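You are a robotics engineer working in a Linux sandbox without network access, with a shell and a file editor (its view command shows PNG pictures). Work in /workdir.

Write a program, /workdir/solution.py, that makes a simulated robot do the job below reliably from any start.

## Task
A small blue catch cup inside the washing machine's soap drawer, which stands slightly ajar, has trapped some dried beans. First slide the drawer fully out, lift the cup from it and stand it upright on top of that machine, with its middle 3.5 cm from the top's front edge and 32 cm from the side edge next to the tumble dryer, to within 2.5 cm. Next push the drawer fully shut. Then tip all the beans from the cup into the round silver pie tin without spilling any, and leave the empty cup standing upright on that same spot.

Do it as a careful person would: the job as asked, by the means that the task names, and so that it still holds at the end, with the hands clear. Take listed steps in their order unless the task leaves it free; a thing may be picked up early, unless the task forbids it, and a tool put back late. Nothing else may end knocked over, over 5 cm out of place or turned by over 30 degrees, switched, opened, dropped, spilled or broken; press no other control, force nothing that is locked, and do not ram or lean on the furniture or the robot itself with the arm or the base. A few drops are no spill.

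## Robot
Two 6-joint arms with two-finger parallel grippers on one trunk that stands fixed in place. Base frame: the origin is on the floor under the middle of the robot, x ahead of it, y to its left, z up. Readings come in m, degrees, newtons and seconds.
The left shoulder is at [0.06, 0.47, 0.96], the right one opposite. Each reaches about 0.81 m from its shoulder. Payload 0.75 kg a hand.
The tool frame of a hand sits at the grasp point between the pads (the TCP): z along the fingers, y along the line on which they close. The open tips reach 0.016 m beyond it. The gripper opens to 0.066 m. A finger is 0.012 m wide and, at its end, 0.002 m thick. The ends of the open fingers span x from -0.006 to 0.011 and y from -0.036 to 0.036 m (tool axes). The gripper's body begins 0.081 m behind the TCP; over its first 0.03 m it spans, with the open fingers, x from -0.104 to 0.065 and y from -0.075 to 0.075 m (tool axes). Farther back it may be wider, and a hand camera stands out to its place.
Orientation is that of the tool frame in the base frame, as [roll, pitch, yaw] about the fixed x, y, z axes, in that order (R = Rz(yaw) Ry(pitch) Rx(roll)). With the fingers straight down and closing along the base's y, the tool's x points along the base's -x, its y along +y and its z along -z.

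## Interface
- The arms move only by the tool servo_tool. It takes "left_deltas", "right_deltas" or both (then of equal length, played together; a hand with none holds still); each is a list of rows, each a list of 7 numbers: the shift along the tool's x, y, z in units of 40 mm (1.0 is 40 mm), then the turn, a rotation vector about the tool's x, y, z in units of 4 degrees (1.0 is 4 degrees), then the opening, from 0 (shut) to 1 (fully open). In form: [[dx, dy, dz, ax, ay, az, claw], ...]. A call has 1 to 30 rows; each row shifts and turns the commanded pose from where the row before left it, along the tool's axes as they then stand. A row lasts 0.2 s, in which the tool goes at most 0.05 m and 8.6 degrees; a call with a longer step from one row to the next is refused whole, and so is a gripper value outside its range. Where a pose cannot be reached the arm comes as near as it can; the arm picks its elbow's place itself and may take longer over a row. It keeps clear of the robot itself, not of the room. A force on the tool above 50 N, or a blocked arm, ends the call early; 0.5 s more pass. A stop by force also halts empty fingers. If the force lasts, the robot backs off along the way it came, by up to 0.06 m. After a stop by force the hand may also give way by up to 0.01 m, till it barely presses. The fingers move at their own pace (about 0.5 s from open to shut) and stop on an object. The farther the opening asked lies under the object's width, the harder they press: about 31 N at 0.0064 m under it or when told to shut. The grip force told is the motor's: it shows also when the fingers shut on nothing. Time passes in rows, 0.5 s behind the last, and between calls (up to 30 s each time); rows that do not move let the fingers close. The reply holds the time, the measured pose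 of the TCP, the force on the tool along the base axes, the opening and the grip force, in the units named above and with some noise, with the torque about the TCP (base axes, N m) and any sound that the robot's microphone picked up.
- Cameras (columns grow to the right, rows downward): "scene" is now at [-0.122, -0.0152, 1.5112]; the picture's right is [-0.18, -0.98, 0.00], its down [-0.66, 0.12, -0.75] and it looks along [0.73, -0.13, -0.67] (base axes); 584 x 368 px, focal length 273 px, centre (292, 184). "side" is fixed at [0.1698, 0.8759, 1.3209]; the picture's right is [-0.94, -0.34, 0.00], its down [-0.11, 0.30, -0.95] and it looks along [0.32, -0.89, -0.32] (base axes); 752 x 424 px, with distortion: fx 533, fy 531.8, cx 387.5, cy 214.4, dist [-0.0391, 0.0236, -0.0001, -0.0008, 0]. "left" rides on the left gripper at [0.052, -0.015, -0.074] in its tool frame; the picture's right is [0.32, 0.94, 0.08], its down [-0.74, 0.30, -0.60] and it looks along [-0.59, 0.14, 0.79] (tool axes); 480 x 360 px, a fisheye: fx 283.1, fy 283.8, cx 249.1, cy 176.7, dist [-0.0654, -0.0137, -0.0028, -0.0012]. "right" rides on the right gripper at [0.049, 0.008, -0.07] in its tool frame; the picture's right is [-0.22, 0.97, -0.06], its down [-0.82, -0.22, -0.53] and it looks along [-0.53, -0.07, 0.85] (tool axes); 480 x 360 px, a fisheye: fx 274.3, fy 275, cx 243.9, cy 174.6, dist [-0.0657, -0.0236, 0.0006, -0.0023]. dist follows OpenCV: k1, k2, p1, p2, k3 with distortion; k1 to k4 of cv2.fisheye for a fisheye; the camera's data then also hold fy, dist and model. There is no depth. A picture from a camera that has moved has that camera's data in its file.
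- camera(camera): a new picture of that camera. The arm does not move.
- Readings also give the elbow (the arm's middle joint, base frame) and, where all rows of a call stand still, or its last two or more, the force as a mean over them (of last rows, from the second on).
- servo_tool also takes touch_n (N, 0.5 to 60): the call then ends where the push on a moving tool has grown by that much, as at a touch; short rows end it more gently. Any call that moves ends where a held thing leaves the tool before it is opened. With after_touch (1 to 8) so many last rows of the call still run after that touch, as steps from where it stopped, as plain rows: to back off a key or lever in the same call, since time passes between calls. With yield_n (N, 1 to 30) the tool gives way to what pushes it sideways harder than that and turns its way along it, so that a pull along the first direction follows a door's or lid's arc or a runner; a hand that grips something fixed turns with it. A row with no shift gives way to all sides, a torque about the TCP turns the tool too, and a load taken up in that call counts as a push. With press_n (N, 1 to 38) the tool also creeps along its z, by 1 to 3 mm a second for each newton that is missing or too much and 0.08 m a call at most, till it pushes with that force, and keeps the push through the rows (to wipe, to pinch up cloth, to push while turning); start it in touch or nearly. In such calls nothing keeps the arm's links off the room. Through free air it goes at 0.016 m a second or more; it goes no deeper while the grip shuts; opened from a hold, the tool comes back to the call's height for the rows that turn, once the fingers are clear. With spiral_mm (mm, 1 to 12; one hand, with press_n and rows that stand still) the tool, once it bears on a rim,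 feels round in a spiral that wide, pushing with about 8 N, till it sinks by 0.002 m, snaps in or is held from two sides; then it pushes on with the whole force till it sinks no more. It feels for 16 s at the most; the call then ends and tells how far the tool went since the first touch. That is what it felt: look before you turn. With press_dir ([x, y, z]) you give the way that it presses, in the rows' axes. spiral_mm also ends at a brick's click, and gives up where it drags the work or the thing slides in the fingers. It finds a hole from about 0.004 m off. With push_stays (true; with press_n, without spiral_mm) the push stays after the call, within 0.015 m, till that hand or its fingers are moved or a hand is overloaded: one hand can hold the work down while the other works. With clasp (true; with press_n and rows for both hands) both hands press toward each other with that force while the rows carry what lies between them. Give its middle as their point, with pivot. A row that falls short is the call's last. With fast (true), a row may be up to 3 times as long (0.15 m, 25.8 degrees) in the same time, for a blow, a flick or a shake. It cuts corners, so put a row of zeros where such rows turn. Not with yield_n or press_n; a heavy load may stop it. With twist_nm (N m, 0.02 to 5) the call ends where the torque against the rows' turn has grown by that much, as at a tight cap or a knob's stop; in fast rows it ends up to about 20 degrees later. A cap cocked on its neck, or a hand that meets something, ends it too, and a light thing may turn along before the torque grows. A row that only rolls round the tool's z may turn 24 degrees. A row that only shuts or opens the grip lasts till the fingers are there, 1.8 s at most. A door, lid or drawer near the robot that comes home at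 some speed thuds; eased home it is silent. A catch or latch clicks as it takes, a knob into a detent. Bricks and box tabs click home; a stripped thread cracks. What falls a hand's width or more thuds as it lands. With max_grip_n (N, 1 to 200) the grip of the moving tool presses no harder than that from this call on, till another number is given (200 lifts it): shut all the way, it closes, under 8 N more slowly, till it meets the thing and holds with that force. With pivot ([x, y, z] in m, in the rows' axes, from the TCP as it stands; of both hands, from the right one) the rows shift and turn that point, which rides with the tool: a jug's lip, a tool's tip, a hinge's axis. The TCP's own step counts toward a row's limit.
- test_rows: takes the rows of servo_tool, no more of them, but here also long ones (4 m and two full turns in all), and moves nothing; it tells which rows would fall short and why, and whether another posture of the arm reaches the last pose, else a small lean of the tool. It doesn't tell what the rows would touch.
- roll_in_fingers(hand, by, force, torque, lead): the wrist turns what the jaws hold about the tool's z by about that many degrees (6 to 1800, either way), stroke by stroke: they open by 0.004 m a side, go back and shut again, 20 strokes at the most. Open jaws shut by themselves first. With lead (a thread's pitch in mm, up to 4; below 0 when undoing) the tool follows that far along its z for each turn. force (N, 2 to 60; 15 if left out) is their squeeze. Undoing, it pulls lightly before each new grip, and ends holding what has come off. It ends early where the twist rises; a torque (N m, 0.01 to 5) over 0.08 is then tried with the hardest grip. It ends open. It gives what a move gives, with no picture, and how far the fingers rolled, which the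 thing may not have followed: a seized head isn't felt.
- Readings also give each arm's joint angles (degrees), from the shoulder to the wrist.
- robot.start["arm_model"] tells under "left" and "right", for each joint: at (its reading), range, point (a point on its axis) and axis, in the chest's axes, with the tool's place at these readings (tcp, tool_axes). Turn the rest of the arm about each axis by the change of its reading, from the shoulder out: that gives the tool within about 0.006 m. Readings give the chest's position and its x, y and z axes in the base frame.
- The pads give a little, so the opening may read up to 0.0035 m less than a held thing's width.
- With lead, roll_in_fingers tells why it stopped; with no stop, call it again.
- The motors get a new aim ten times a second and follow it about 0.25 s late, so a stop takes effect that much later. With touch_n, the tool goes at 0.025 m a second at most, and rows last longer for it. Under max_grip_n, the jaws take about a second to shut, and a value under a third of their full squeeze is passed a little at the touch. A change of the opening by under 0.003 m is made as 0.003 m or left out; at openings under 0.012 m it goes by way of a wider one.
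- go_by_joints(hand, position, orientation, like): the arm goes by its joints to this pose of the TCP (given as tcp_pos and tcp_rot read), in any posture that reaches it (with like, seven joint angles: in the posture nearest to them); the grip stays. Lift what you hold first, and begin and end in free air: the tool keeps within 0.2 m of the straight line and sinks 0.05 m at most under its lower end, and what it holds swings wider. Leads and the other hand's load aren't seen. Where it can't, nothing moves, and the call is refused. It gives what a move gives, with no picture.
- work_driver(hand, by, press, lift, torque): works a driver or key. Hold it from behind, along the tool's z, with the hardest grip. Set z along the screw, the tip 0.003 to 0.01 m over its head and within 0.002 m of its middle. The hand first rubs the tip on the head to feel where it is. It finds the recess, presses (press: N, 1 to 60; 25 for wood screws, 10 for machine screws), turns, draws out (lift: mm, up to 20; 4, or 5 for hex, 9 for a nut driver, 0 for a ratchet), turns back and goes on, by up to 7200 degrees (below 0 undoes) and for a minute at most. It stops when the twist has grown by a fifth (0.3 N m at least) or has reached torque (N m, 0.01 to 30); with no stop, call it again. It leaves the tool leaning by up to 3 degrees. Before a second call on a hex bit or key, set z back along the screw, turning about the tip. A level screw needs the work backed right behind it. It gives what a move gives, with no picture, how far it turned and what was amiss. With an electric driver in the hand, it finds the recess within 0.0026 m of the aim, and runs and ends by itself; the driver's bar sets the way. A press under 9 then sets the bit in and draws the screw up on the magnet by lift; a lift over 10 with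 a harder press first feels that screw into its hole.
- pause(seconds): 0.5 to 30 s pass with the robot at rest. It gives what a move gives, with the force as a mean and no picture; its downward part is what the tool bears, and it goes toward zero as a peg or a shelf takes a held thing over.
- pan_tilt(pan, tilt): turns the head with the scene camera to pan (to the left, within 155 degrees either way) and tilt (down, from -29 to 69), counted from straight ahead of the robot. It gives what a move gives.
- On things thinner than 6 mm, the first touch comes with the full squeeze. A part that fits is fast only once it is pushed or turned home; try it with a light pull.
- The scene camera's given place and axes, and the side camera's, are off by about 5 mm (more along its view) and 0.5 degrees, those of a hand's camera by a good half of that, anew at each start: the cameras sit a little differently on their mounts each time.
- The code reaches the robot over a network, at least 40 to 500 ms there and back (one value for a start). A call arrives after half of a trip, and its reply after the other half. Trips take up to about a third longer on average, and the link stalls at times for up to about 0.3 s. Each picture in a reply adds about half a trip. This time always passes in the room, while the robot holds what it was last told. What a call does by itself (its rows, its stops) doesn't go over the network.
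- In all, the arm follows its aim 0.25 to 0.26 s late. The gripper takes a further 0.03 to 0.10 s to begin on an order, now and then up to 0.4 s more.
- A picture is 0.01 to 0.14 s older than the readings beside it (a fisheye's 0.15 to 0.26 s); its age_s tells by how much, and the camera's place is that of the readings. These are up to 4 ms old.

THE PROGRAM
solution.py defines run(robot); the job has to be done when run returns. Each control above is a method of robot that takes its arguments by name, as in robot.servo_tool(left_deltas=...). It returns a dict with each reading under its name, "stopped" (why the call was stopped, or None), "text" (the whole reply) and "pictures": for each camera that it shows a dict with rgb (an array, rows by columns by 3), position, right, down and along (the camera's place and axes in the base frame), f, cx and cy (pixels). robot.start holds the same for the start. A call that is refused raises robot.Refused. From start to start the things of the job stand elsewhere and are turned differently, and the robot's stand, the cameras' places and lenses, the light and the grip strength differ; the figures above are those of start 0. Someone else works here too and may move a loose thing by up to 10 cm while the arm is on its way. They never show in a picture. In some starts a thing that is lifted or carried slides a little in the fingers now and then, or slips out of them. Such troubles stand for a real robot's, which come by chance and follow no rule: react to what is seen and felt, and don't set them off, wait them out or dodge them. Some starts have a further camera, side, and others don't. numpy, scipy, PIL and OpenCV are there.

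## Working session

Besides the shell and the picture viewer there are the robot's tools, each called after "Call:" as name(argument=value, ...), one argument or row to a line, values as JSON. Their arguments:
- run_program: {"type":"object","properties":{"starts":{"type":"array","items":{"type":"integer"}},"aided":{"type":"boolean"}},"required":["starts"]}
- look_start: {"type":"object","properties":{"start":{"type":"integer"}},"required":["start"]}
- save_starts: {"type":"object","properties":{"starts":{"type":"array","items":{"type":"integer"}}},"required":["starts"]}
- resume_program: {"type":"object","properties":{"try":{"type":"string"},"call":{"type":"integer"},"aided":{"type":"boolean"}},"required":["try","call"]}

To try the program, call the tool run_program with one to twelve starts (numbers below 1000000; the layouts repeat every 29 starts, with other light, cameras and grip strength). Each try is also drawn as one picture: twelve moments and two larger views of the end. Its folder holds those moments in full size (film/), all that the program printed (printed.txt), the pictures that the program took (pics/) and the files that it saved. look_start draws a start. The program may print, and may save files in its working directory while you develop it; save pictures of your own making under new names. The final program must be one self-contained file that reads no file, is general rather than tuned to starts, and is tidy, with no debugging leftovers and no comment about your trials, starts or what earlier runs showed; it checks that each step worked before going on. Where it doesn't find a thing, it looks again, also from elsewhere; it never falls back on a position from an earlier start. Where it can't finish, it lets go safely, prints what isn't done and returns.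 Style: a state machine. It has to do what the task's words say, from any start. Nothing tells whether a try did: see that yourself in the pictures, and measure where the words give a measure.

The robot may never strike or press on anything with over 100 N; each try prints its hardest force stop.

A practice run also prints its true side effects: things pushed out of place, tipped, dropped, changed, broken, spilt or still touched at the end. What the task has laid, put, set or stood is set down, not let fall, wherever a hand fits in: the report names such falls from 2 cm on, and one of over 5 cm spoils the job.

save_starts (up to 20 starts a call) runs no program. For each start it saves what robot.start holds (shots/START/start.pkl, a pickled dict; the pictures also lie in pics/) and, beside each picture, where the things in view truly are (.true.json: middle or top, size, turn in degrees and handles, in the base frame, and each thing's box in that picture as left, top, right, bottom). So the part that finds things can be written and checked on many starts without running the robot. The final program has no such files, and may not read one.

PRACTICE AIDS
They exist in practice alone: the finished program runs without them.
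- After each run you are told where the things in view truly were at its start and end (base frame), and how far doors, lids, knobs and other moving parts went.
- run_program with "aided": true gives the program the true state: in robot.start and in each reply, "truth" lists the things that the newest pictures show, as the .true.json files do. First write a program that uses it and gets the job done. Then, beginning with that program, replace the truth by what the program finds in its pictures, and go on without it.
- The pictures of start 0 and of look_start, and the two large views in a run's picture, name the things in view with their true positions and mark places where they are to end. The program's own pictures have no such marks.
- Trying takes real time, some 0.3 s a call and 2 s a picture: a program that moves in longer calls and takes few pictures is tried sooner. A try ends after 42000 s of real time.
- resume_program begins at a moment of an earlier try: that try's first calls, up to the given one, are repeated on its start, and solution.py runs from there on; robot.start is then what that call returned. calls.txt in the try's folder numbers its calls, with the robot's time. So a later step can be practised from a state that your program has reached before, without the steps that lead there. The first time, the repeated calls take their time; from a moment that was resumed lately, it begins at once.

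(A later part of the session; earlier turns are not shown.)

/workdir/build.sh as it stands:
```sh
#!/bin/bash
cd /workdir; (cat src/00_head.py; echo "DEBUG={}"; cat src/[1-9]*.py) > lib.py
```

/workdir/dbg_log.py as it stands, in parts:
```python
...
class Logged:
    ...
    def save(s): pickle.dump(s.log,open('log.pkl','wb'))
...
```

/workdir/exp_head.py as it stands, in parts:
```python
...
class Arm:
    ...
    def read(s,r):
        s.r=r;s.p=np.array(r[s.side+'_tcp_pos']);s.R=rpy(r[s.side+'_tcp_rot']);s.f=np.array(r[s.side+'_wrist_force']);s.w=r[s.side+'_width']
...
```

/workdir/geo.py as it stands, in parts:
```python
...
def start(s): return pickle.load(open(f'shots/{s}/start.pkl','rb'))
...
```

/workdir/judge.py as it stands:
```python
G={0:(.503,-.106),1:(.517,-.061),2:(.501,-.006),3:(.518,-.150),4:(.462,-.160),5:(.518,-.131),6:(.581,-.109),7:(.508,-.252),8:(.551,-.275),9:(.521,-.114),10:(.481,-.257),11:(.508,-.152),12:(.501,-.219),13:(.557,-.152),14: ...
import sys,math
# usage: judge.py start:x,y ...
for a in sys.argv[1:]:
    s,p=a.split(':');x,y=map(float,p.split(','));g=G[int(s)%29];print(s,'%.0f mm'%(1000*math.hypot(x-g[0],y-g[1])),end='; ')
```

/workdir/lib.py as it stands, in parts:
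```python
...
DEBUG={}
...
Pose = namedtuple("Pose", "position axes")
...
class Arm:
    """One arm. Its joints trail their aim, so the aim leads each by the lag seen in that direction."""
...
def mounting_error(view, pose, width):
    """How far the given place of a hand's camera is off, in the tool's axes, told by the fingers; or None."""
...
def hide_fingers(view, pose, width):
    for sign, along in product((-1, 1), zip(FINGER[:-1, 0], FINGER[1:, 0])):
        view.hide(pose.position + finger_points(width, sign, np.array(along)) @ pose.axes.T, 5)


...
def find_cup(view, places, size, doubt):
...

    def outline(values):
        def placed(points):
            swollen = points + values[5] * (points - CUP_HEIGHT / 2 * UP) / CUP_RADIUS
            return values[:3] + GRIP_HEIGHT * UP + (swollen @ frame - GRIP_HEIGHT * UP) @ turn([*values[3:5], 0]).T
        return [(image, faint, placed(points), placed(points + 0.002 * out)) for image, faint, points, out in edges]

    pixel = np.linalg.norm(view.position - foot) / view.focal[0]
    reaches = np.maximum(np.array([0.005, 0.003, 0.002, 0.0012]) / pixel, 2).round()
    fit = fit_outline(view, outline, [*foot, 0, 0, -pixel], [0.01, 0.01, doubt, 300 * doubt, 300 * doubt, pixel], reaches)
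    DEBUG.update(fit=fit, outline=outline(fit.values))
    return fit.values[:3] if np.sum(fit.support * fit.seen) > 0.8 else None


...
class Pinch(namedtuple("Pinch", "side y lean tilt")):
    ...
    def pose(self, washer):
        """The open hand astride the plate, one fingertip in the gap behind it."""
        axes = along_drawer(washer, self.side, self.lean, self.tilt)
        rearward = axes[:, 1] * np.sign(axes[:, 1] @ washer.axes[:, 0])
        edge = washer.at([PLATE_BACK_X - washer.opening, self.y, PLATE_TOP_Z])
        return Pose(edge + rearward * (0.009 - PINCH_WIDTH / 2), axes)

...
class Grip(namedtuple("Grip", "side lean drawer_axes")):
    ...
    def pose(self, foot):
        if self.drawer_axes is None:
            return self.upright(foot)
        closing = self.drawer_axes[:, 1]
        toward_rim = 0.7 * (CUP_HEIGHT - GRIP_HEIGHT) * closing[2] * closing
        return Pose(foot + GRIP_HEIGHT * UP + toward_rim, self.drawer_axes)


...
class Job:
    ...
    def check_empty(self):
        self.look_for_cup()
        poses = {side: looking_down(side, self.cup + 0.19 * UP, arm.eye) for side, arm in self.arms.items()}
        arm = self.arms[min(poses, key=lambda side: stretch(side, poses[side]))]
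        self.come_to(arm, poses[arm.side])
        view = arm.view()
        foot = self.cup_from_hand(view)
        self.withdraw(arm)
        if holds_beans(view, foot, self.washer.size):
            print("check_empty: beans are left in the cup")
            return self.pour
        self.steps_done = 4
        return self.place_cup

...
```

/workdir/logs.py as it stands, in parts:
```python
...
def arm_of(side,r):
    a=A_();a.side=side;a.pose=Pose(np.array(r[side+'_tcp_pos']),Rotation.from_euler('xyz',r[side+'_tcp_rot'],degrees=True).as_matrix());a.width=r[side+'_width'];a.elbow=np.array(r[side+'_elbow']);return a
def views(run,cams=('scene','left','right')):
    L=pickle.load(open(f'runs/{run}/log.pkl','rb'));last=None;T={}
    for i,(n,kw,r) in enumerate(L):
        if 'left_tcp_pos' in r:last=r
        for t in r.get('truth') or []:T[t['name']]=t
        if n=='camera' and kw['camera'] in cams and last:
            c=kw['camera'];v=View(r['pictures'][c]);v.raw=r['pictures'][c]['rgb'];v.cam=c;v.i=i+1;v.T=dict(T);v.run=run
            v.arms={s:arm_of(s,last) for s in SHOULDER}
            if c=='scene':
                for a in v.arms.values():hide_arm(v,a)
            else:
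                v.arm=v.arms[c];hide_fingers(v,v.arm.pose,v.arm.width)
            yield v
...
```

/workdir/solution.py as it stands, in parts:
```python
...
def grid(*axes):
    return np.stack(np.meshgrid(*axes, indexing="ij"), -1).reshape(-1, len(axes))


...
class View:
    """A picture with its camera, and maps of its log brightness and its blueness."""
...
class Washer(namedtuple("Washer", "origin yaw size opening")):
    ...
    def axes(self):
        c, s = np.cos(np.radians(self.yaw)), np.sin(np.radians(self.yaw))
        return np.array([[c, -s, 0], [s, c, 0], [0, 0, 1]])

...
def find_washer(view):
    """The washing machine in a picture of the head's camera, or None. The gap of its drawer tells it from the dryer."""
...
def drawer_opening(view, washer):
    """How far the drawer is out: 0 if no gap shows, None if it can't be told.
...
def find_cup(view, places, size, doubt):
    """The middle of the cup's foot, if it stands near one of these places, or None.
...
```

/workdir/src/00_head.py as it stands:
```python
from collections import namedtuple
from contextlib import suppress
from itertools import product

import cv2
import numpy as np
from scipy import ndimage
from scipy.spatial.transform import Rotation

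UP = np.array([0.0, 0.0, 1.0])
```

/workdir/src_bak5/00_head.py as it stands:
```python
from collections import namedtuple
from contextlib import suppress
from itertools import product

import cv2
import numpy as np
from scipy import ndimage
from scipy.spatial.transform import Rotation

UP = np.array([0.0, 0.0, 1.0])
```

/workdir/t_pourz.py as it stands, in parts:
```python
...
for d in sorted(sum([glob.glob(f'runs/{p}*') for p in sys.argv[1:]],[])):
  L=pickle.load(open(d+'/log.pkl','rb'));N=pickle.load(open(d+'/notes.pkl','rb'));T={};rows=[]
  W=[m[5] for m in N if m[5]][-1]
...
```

View /workdir/v/a.png

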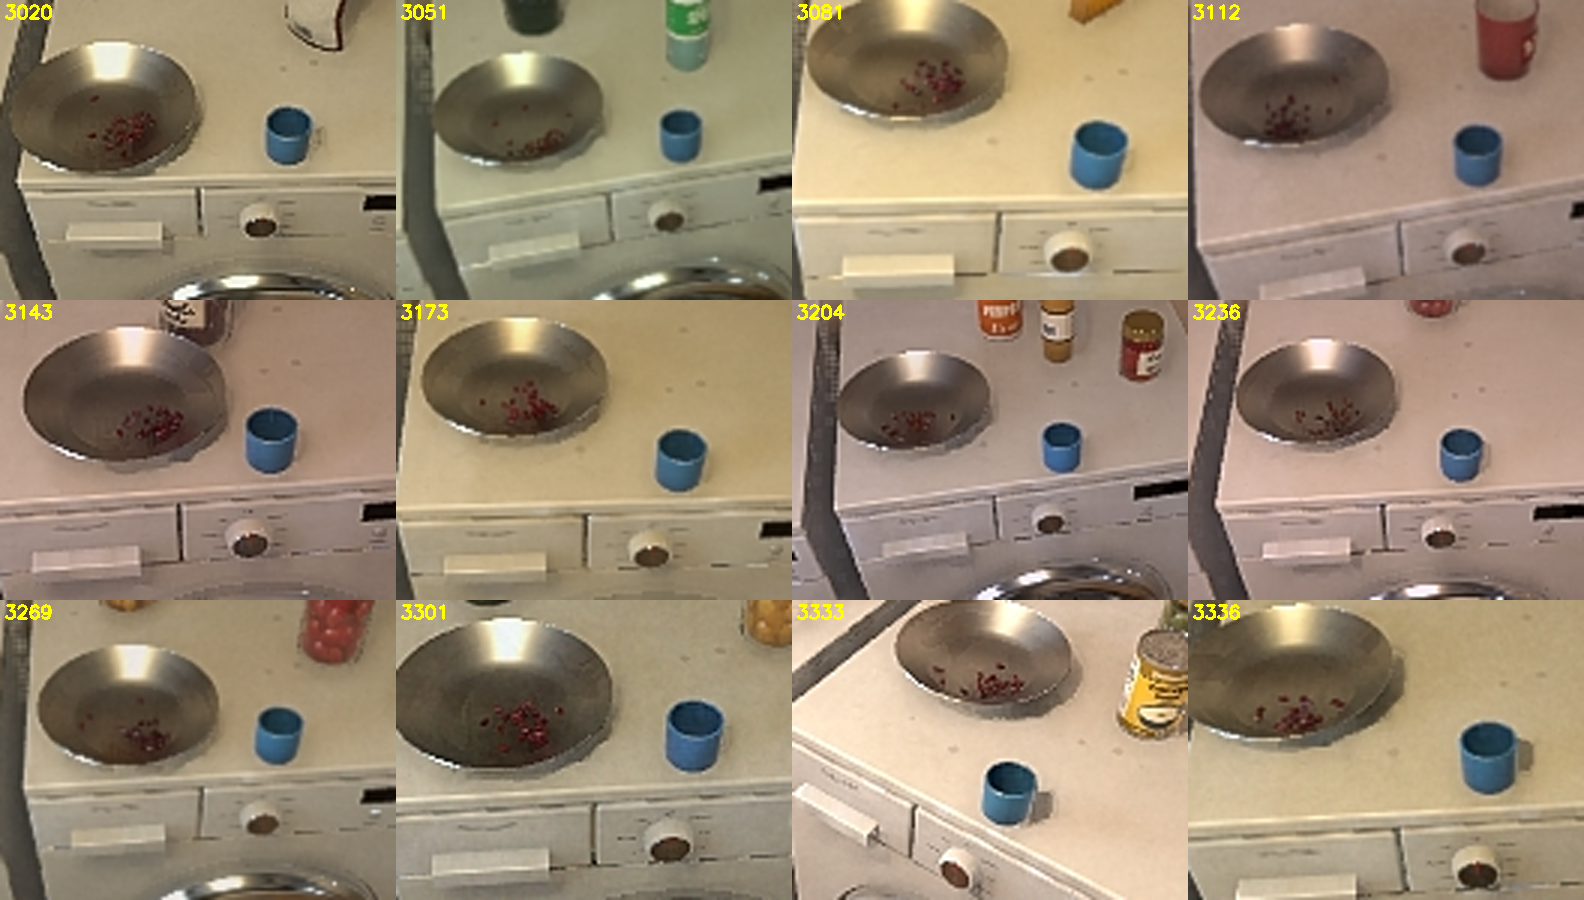

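View /workdir/v/b.png

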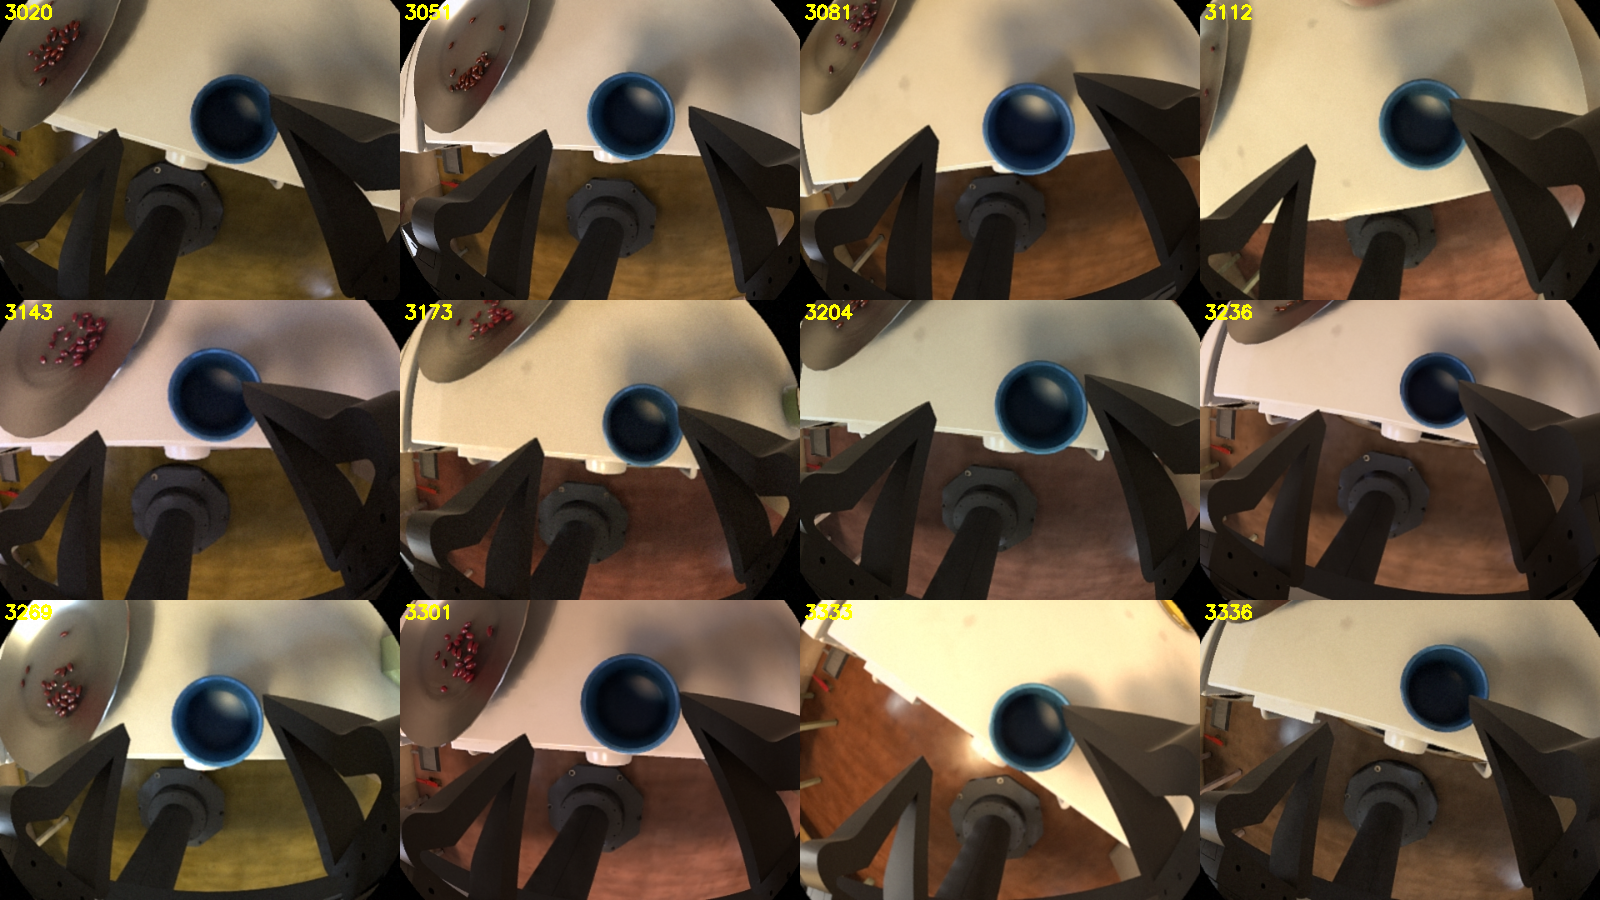

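```bash
cd /workdir && cat > t_final.py <<'E'
import glob,json,numpy as np,cv2
from PIL import Image
from solution import *
from judge import G
end={3020:(.46,-.159),3051:(.573,-.106),3081:(.499,-.249),3112:(.514,-.113),3143:(.507,-.154),3173:(.495,-.219),3204:(.539,-.102),3236:(.488,-.149),3269:(.479,-.248),3301:(.484,-.196),3333:(.443,-.236),3336:(.519,-.061)}
def load(f):
    p=json.load(open(f[:-4]+'.json'));p['rgb']=np.array(Image.open(f).convert('RGB'));return View(p)
for s,e in end.items():
    fs=sorted(glob.glob(f'runs/020_start{s}/pics/*scene.png'));fs=[f for f in fs if '000_' not in f];V=[load(f) for f in fs]
    w=find_washer(V[0]);spot=w.origin+w.axes@[.035,-.32,0];st=np.arange(-.1,.1,.005)
    C=[find_cup(v,spot+grid(st,st,[0]),w.size,.001) for v in V];bias=np.array(e)-C[-1][:2];out=[]
    for f,v,c in zip(fs,V,C):
        if c is None:continue
        o=drawer_opening(v,w);k=('out' if o and o>.17 else 'in' if o==0 else '-',round(1000*np.linalg.norm(c[:2]+bias-G[s%29])))
        if k[0]!='-' and (not out or out[-1][1]!=k[0] or abs(out[-1][2]-k[1])>1):out.append((f.split('/')[-1][:3],*k))
    print(s,' '.join('%s:%s/%d'%o for o in out))
E
python t_final.py; grep -n -i "stop" runs/020_start3333/calls.txt | cut -c1-200; ls runs/020_start3143/pics/*.png | head -12 | xargs -n1 basename | tr '\n' ' '; echo;  ls runs/020_start3020/pics/*.png | tail -16 | xargs -n1 basename | tr '\n' ' '; echo; ls runs/020_start3112/pics/*.png | tail -18 | xargs -n1 basename | tr '\n' ' '; cmp solution.py runs/020_start3336/solution.py && echo same
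```

```text
3020 095:out/5 125:in/5 187:in/2
3051 097:out/8 129:out/6 157:in/6 217:in/9
3081 060:out/17 090:in/17 151:in/9
3112 097:out/8 127:in/8 209:in/97 243:in/7
3143 092:out/6 122:in/6 186:in/2
3173 059:out/2 089:in/2 153:in/6
3204 092:out/7 122:in/7 195:in/12
3236 097:out/11 126:out/8 155:in/8 212:in/4
3269 065:out/3 095:in/3 157:in/6
3301 061:out/4 092:in/4 161:in/2
3333 099:out/7 129:in/7 192:in/5
3336 091:out/4 121:in/4 196:in/2
000_left.png 000_right.png 000_scene.png 000_side.png 005_scene.png 006_scene.png 007_scene.png 012_left.png 014_left.png 032_scene.png 033_scene.png 034_scene.png 
109_scene.png 125_scene.png 126_scene.png 127_scene.png 131_right.png 134_right.png 137_right.png 142_right.png 146_scene.png 176_right.png 187_scene.png 190_right.png 195_scene.png 198_right.png 202_scene.png 203_scene.png 
138_left.png 141_left.png 145_left.png 152_left.png 157_scene.png 188_left.png 201_scene.png 204_right.png 209_scene.png 212_right.png 216_scene.png 217_scene.png 221_right.png 223_right.png 226_right.png 232_right.png 243_scene.png 244_scene.png same
```

```bash
cd /workdir && python - <<'E'
import numpy as np,cv2
from PIL import Image
L=[]
for s,n in [(3020,'190_right'),(3020,'198_right'),(3143,'007_scene'),(3143,'032_scene'),(3112,'201_scene'),(3112,'204_right'),(3112,'209_scene'),(3143,'012_left')]:
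    im=np.array(Image.open(f'runs/020_start{s}/pics/{n}.png').convert('RGB'))
    if 'scene' in n:h,w=im.shape[:2];im=im[int(.15*h):int(.65*h),int(.28*w):int(.7*w)]
    c=cv2.resize(im,(380,285));cv2.putText(c,f'{s} {n}',(4,18),0,.6,(255,255,0),2);L.append(c)
Image.fromarray(np.vstack([np.hstack(L[:4]),np.hstack(L[4:])])).save('v/a.png')
E
sed -n '15,30p' runs/020_start3333/calls.txt | cut -c1-140
```

```text
15 20.6 s servo_tool
16 23.0 s servo_tool
17 27.6 s servo_tool
18 29.3 s servo_tool
19 31.1 s servo_tool
20 31.8 s go_by_joints
21 33.2 s servo_tool
22 35.8 s servo_tool
23 37.7 s servo_tool
24 39.6 s go_by_joints
25 39.7 s camera
26 39.8 s camera
27 39.9 s camera
28 41.7 s servo_tool
29 43.6 s go_by_joints
30 45.8 s servo_tool
```

View /workdir/v/a.png

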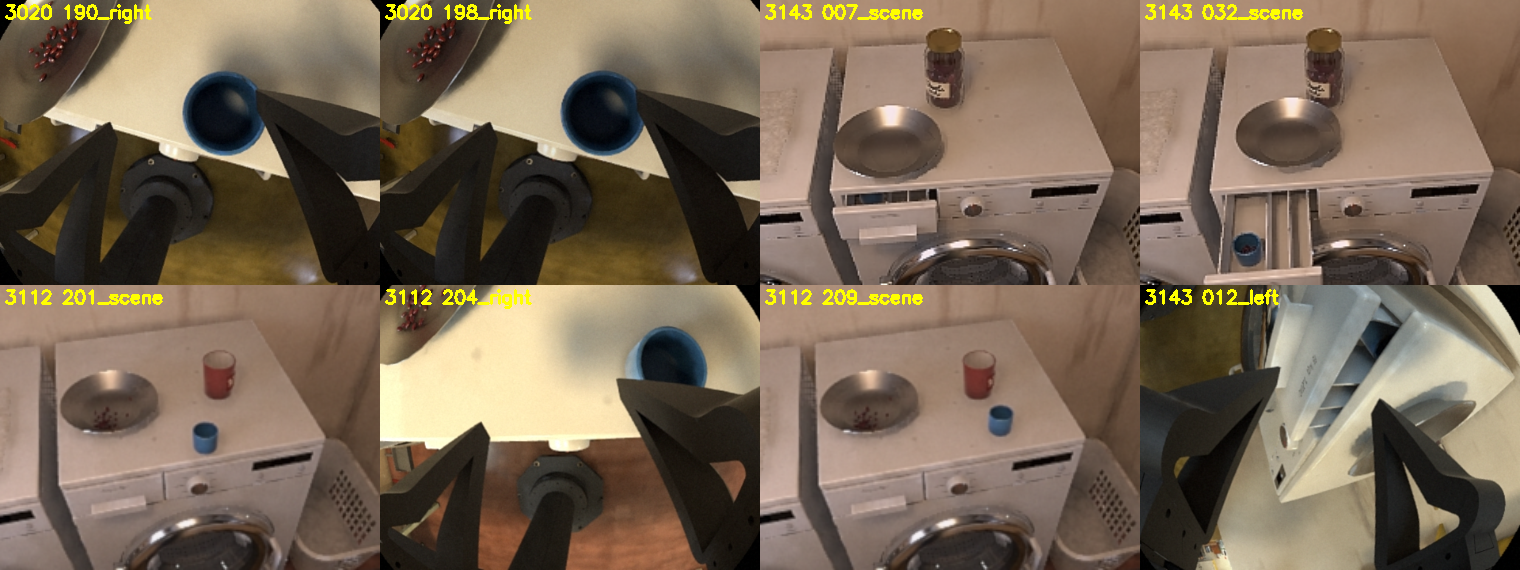

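```bash
cd /workdir && ./build.sh && python - <<'E'
import json,numpy as np
from PIL import Image
import lib
from lib import *
np.set_printoptions(precision=3,suppress=True)
def load(n,s=3020):
    f=f'runs/020_start{s}/pics/{n}'
    p=json.load(open(f+'.json'));p['rgb']=np.array(Image.open(f+'.png').convert('RGB'));return View(p)
w=find_washer(load('005_scene'));spot=w.origin+w.axes@[.035,-.32,0];st=np.arange(-.1,.1,.005)
for a,b in (('187_scene','190_right'),('195_scene','198_right')):
    cup=find_cup(load(a),spot+grid(st,st,[0]),w.size,.001);steps=np.arange(-0.036,0.037,0.003)
    foot=find_cup(load(b),cup+grid(steps,steps,np.linspace(-0.018,0.018,7)),w.size,0.01)
    print(w.size,cup,foot,None if foot is None else np.linalg.norm(foot-cup),DEBUG['score'],DEBUG['fit'].support)
E
cmp solution.py final_v1.py && echo unchanged; grep -n -i "truth\|DEBUG\|open(\|pickle" solution.py
```

```text
0.9729092965660997 [ 0.463 -0.155  0.827] [ 0.461 -0.164  0.832] 0.010357300420283619 0.19325237 [0.792 1.    0.861]
0.9729092965660997 [ 0.463 -0.155  0.827] [ 0.461 -0.164  0.832] 0.01025756395179546 0.19749263 [0.75  1.    0.861]
unchanged
```

Call:
save_starts(
  starts=[3020],
)

```text
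shots/3020: start.pkl, pics/000_scene.true.json, pics/000_right.true.json, pics/000_left.true.json, pics/000_side.true.json
```

```bash
cd /workdir && python - <<'E'
import json,pickle,types,numpy as np
from PIL import Image
from lib import *
np.set_printoptions(precision=3,suppress=True)
def load(n,s=3020):
    f=f'runs/020_start{s}/pics/{n}'
    p=json.load(open(f+'.json'));p['rgb']=np.array(Image.open(f+'.png').convert('RGB'));return View(p)
S=pickle.load(open('shots/3020/start.pkl','rb'));A=Arm(types.SimpleNamespace(start=S),'right');M=A.pose.axes.T@View(S['pictures']['right']).axes
print('eye error',A.eye_error)
w=find_washer(load('005_scene'));spot=w.origin+w.axes@[.035,-.32,0];st=np.arange(-.1,.1,.005);rng=np.random.default_rng(0)
for a,b in (('187_scene','190_right'),('195_scene','198_right')):
    cup=find_cup(load(a),spot+grid(st,st,[0]),w.size,.001);steps=np.arange(-0.036,0.037,0.003)
    v=load(b);R=v.axes@M.T;P=Pose(v.position-R@A.eye,R)
    if A.eye_error is not None:v.position-=R@A.eye_error
    hide_fingers(v,P,.066)
    for k in range(5):
        c=cup+rng.normal(0,.001,3)*(k>0);foot=find_cup(v,c+grid(steps,steps,np.linspace(-0.018,0.018,7)),w.size,0.01);F=DEBUG['fit']
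        print(b,foot,'%.2f'%DEBUG['score'],F.support,F.seen,F.values[3:5])
E
```

```text
eye error [ 0.001  0.001 -0.002]
190_right None 0.19 [0.211 0.062 0.625] [0.792 1.    0.889] [1.598 0.889]
190_right [ 0.46  -0.163  0.83 ] 0.19 [0.944 1.    0.966] [0.75  1.    0.806] [-1.782 -0.589]
190_right [ 0.46  -0.162  0.829] 0.20 [1. 1. 1.] [0.792 1.    0.833] [-0.422 -1.023]
190_right [ 0.46  -0.162  0.83 ] 0.20 [1.    1.    0.966] [0.792 1.    0.806] [-0.807 -1.13 ]
190_right [ 0.458 -0.16   0.828] 0.19 [0.15  0.375 0.375] [0.833 1.    0.889] [ 0.06  -0.582]
198_right [ 0.461 -0.162  0.83 ] 0.18 [0.895 1.    1.   ] [0.792 1.    0.833] [-1.566 -0.468]
198_right [ 0.456 -0.162  0.824] 0.19 [0.25  0.188 0.455] [0.833 1.    0.917] [0.628 0.   ]
198_right [ 0.461 -0.162  0.83 ] 0.19 [0.944 1.    1.   ] [0.75  1.    0.833] [-1.604 -0.724]
198_right [ 0.461 -0.162  0.83 ] 0.19 [0.944 1.    1.   ] [0.75  1.    0.806] [-1.372 -0.861]
198_right [ 0.461 -0.162  0.83 ] 0.20 [0.895 1.    0.967] [0.792 1.    0.833] [-1.71  -0.423]
```

```bash
cd /workdir && cat > t_ranges.py <<'E'
import pickle,glob,types,sys,numpy as np
src=open('lib.py').read();old='[0.005, 0.003, 0.002, 0.0012]'
V={'old':old,'rep':'[0.005, 0.005, 0.004, 0.003, 0.002, 0.0012]','wide':'[0.008, 0.005, 0.003, 0.002, 0.0012]','both':'[0.008, 0.006, 0.004, 0.003, 0.002, 0.0012]'};M={}
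for k,r in V.items():M[k]={};exec(src.replace(old,r),M[k])
from logs import *
rng=np.random.default_rng(0);res={k:[] for k in V};kind=[];steps=np.arange(-0.036,0.037,0.003);G=grid(steps,steps,np.linspace(-0.018,0.018,7))
for d in sorted(glob.glob('runs/018*')+glob.glob('runs/019*')+glob.glob('runs/017*')):
    L=pickle.load(open(d+'/log.pkl','rb'));N=pickle.load(open(d+'/notes.pkl','rb'));E={}
    for m in N:
        if m[1]!='cup_from_hand':continue
        i=m[0];s=L[i-1][1]['camera'];a=arm_of(s,L[i-2][2]);v=View(L[i-1][2]['pictures'][s])
        if E.get(s) is None:E[s]=mounting_error(v,a.pose,a.width)
        if E[s] is not None:v.position-=a.pose.axes@E[s]
        hide_fingers(v,a.pose,a.width)
        for j in range(2):
            c=m[3]+rng.normal(0,.001,3);kind.append('drawer' if c[2]<.79 else 'deck' if c[0]<.2 else 'side' if v.position[2]-c[2]<.1 else 'top')
            for k in V:
                f=M[k]['find_cup'](v,c+G,m[5][2],.01);F=M[k]['DEBUG']['fit'];res[k].append((f is None,F.support@F.seen/F.seen.sum(),*F.values[:3]))
R={k:np.array(r,float) for k,r in res.items()};A=np.stack(list(R.values()));best=A[A[:,:,1].argmax(0),np.arange(A.shape[1]),2:];kind=np.array(kind)
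for k,r in R.items():
    e=np.linalg.norm((r[:,2:]-best)[:,:2],axis=1)
    print(k,' | '.join(f"{n} n{(kind==n).sum()} miss{int(r[kind==n,0].sum())} weak{(r[kind==n,1]<.5).sum()} off{(e[kind==n]>.002).sum()}" for n in('drawer','deck','side','top')))
E
timeout 570 python t_ranges.py
```

```text
old drawer n176 miss0 weak24 off0 | deck n102 miss0 weak3 off4 | side n183 miss1 weak8 off2 | top n97 miss0 weak30 off0
rep drawer n176 miss0 weak23 off0 | deck n102 miss0 weak2 off7 | side n183 miss1 weak9 off2 | top n97 miss0 weak29 off0
wide drawer n176 miss0 weak24 off0 | deck n102 miss0 weak0 off3 | side n183 miss1 weak9 off0 | top n97 miss0 weak29 off0
both drawer n176 miss0 weak23 off0 | deck n102 miss0 weak1 off4 | side n183 miss1 weak7 off1 | top n97 miss0 weak29 off0
```

```bash
cd /workdir && cmp solution.py runs/020_start3020/solution.py && echo "solution.py is the file that was tried"
```

```text
solution.py is the file that was tried
```

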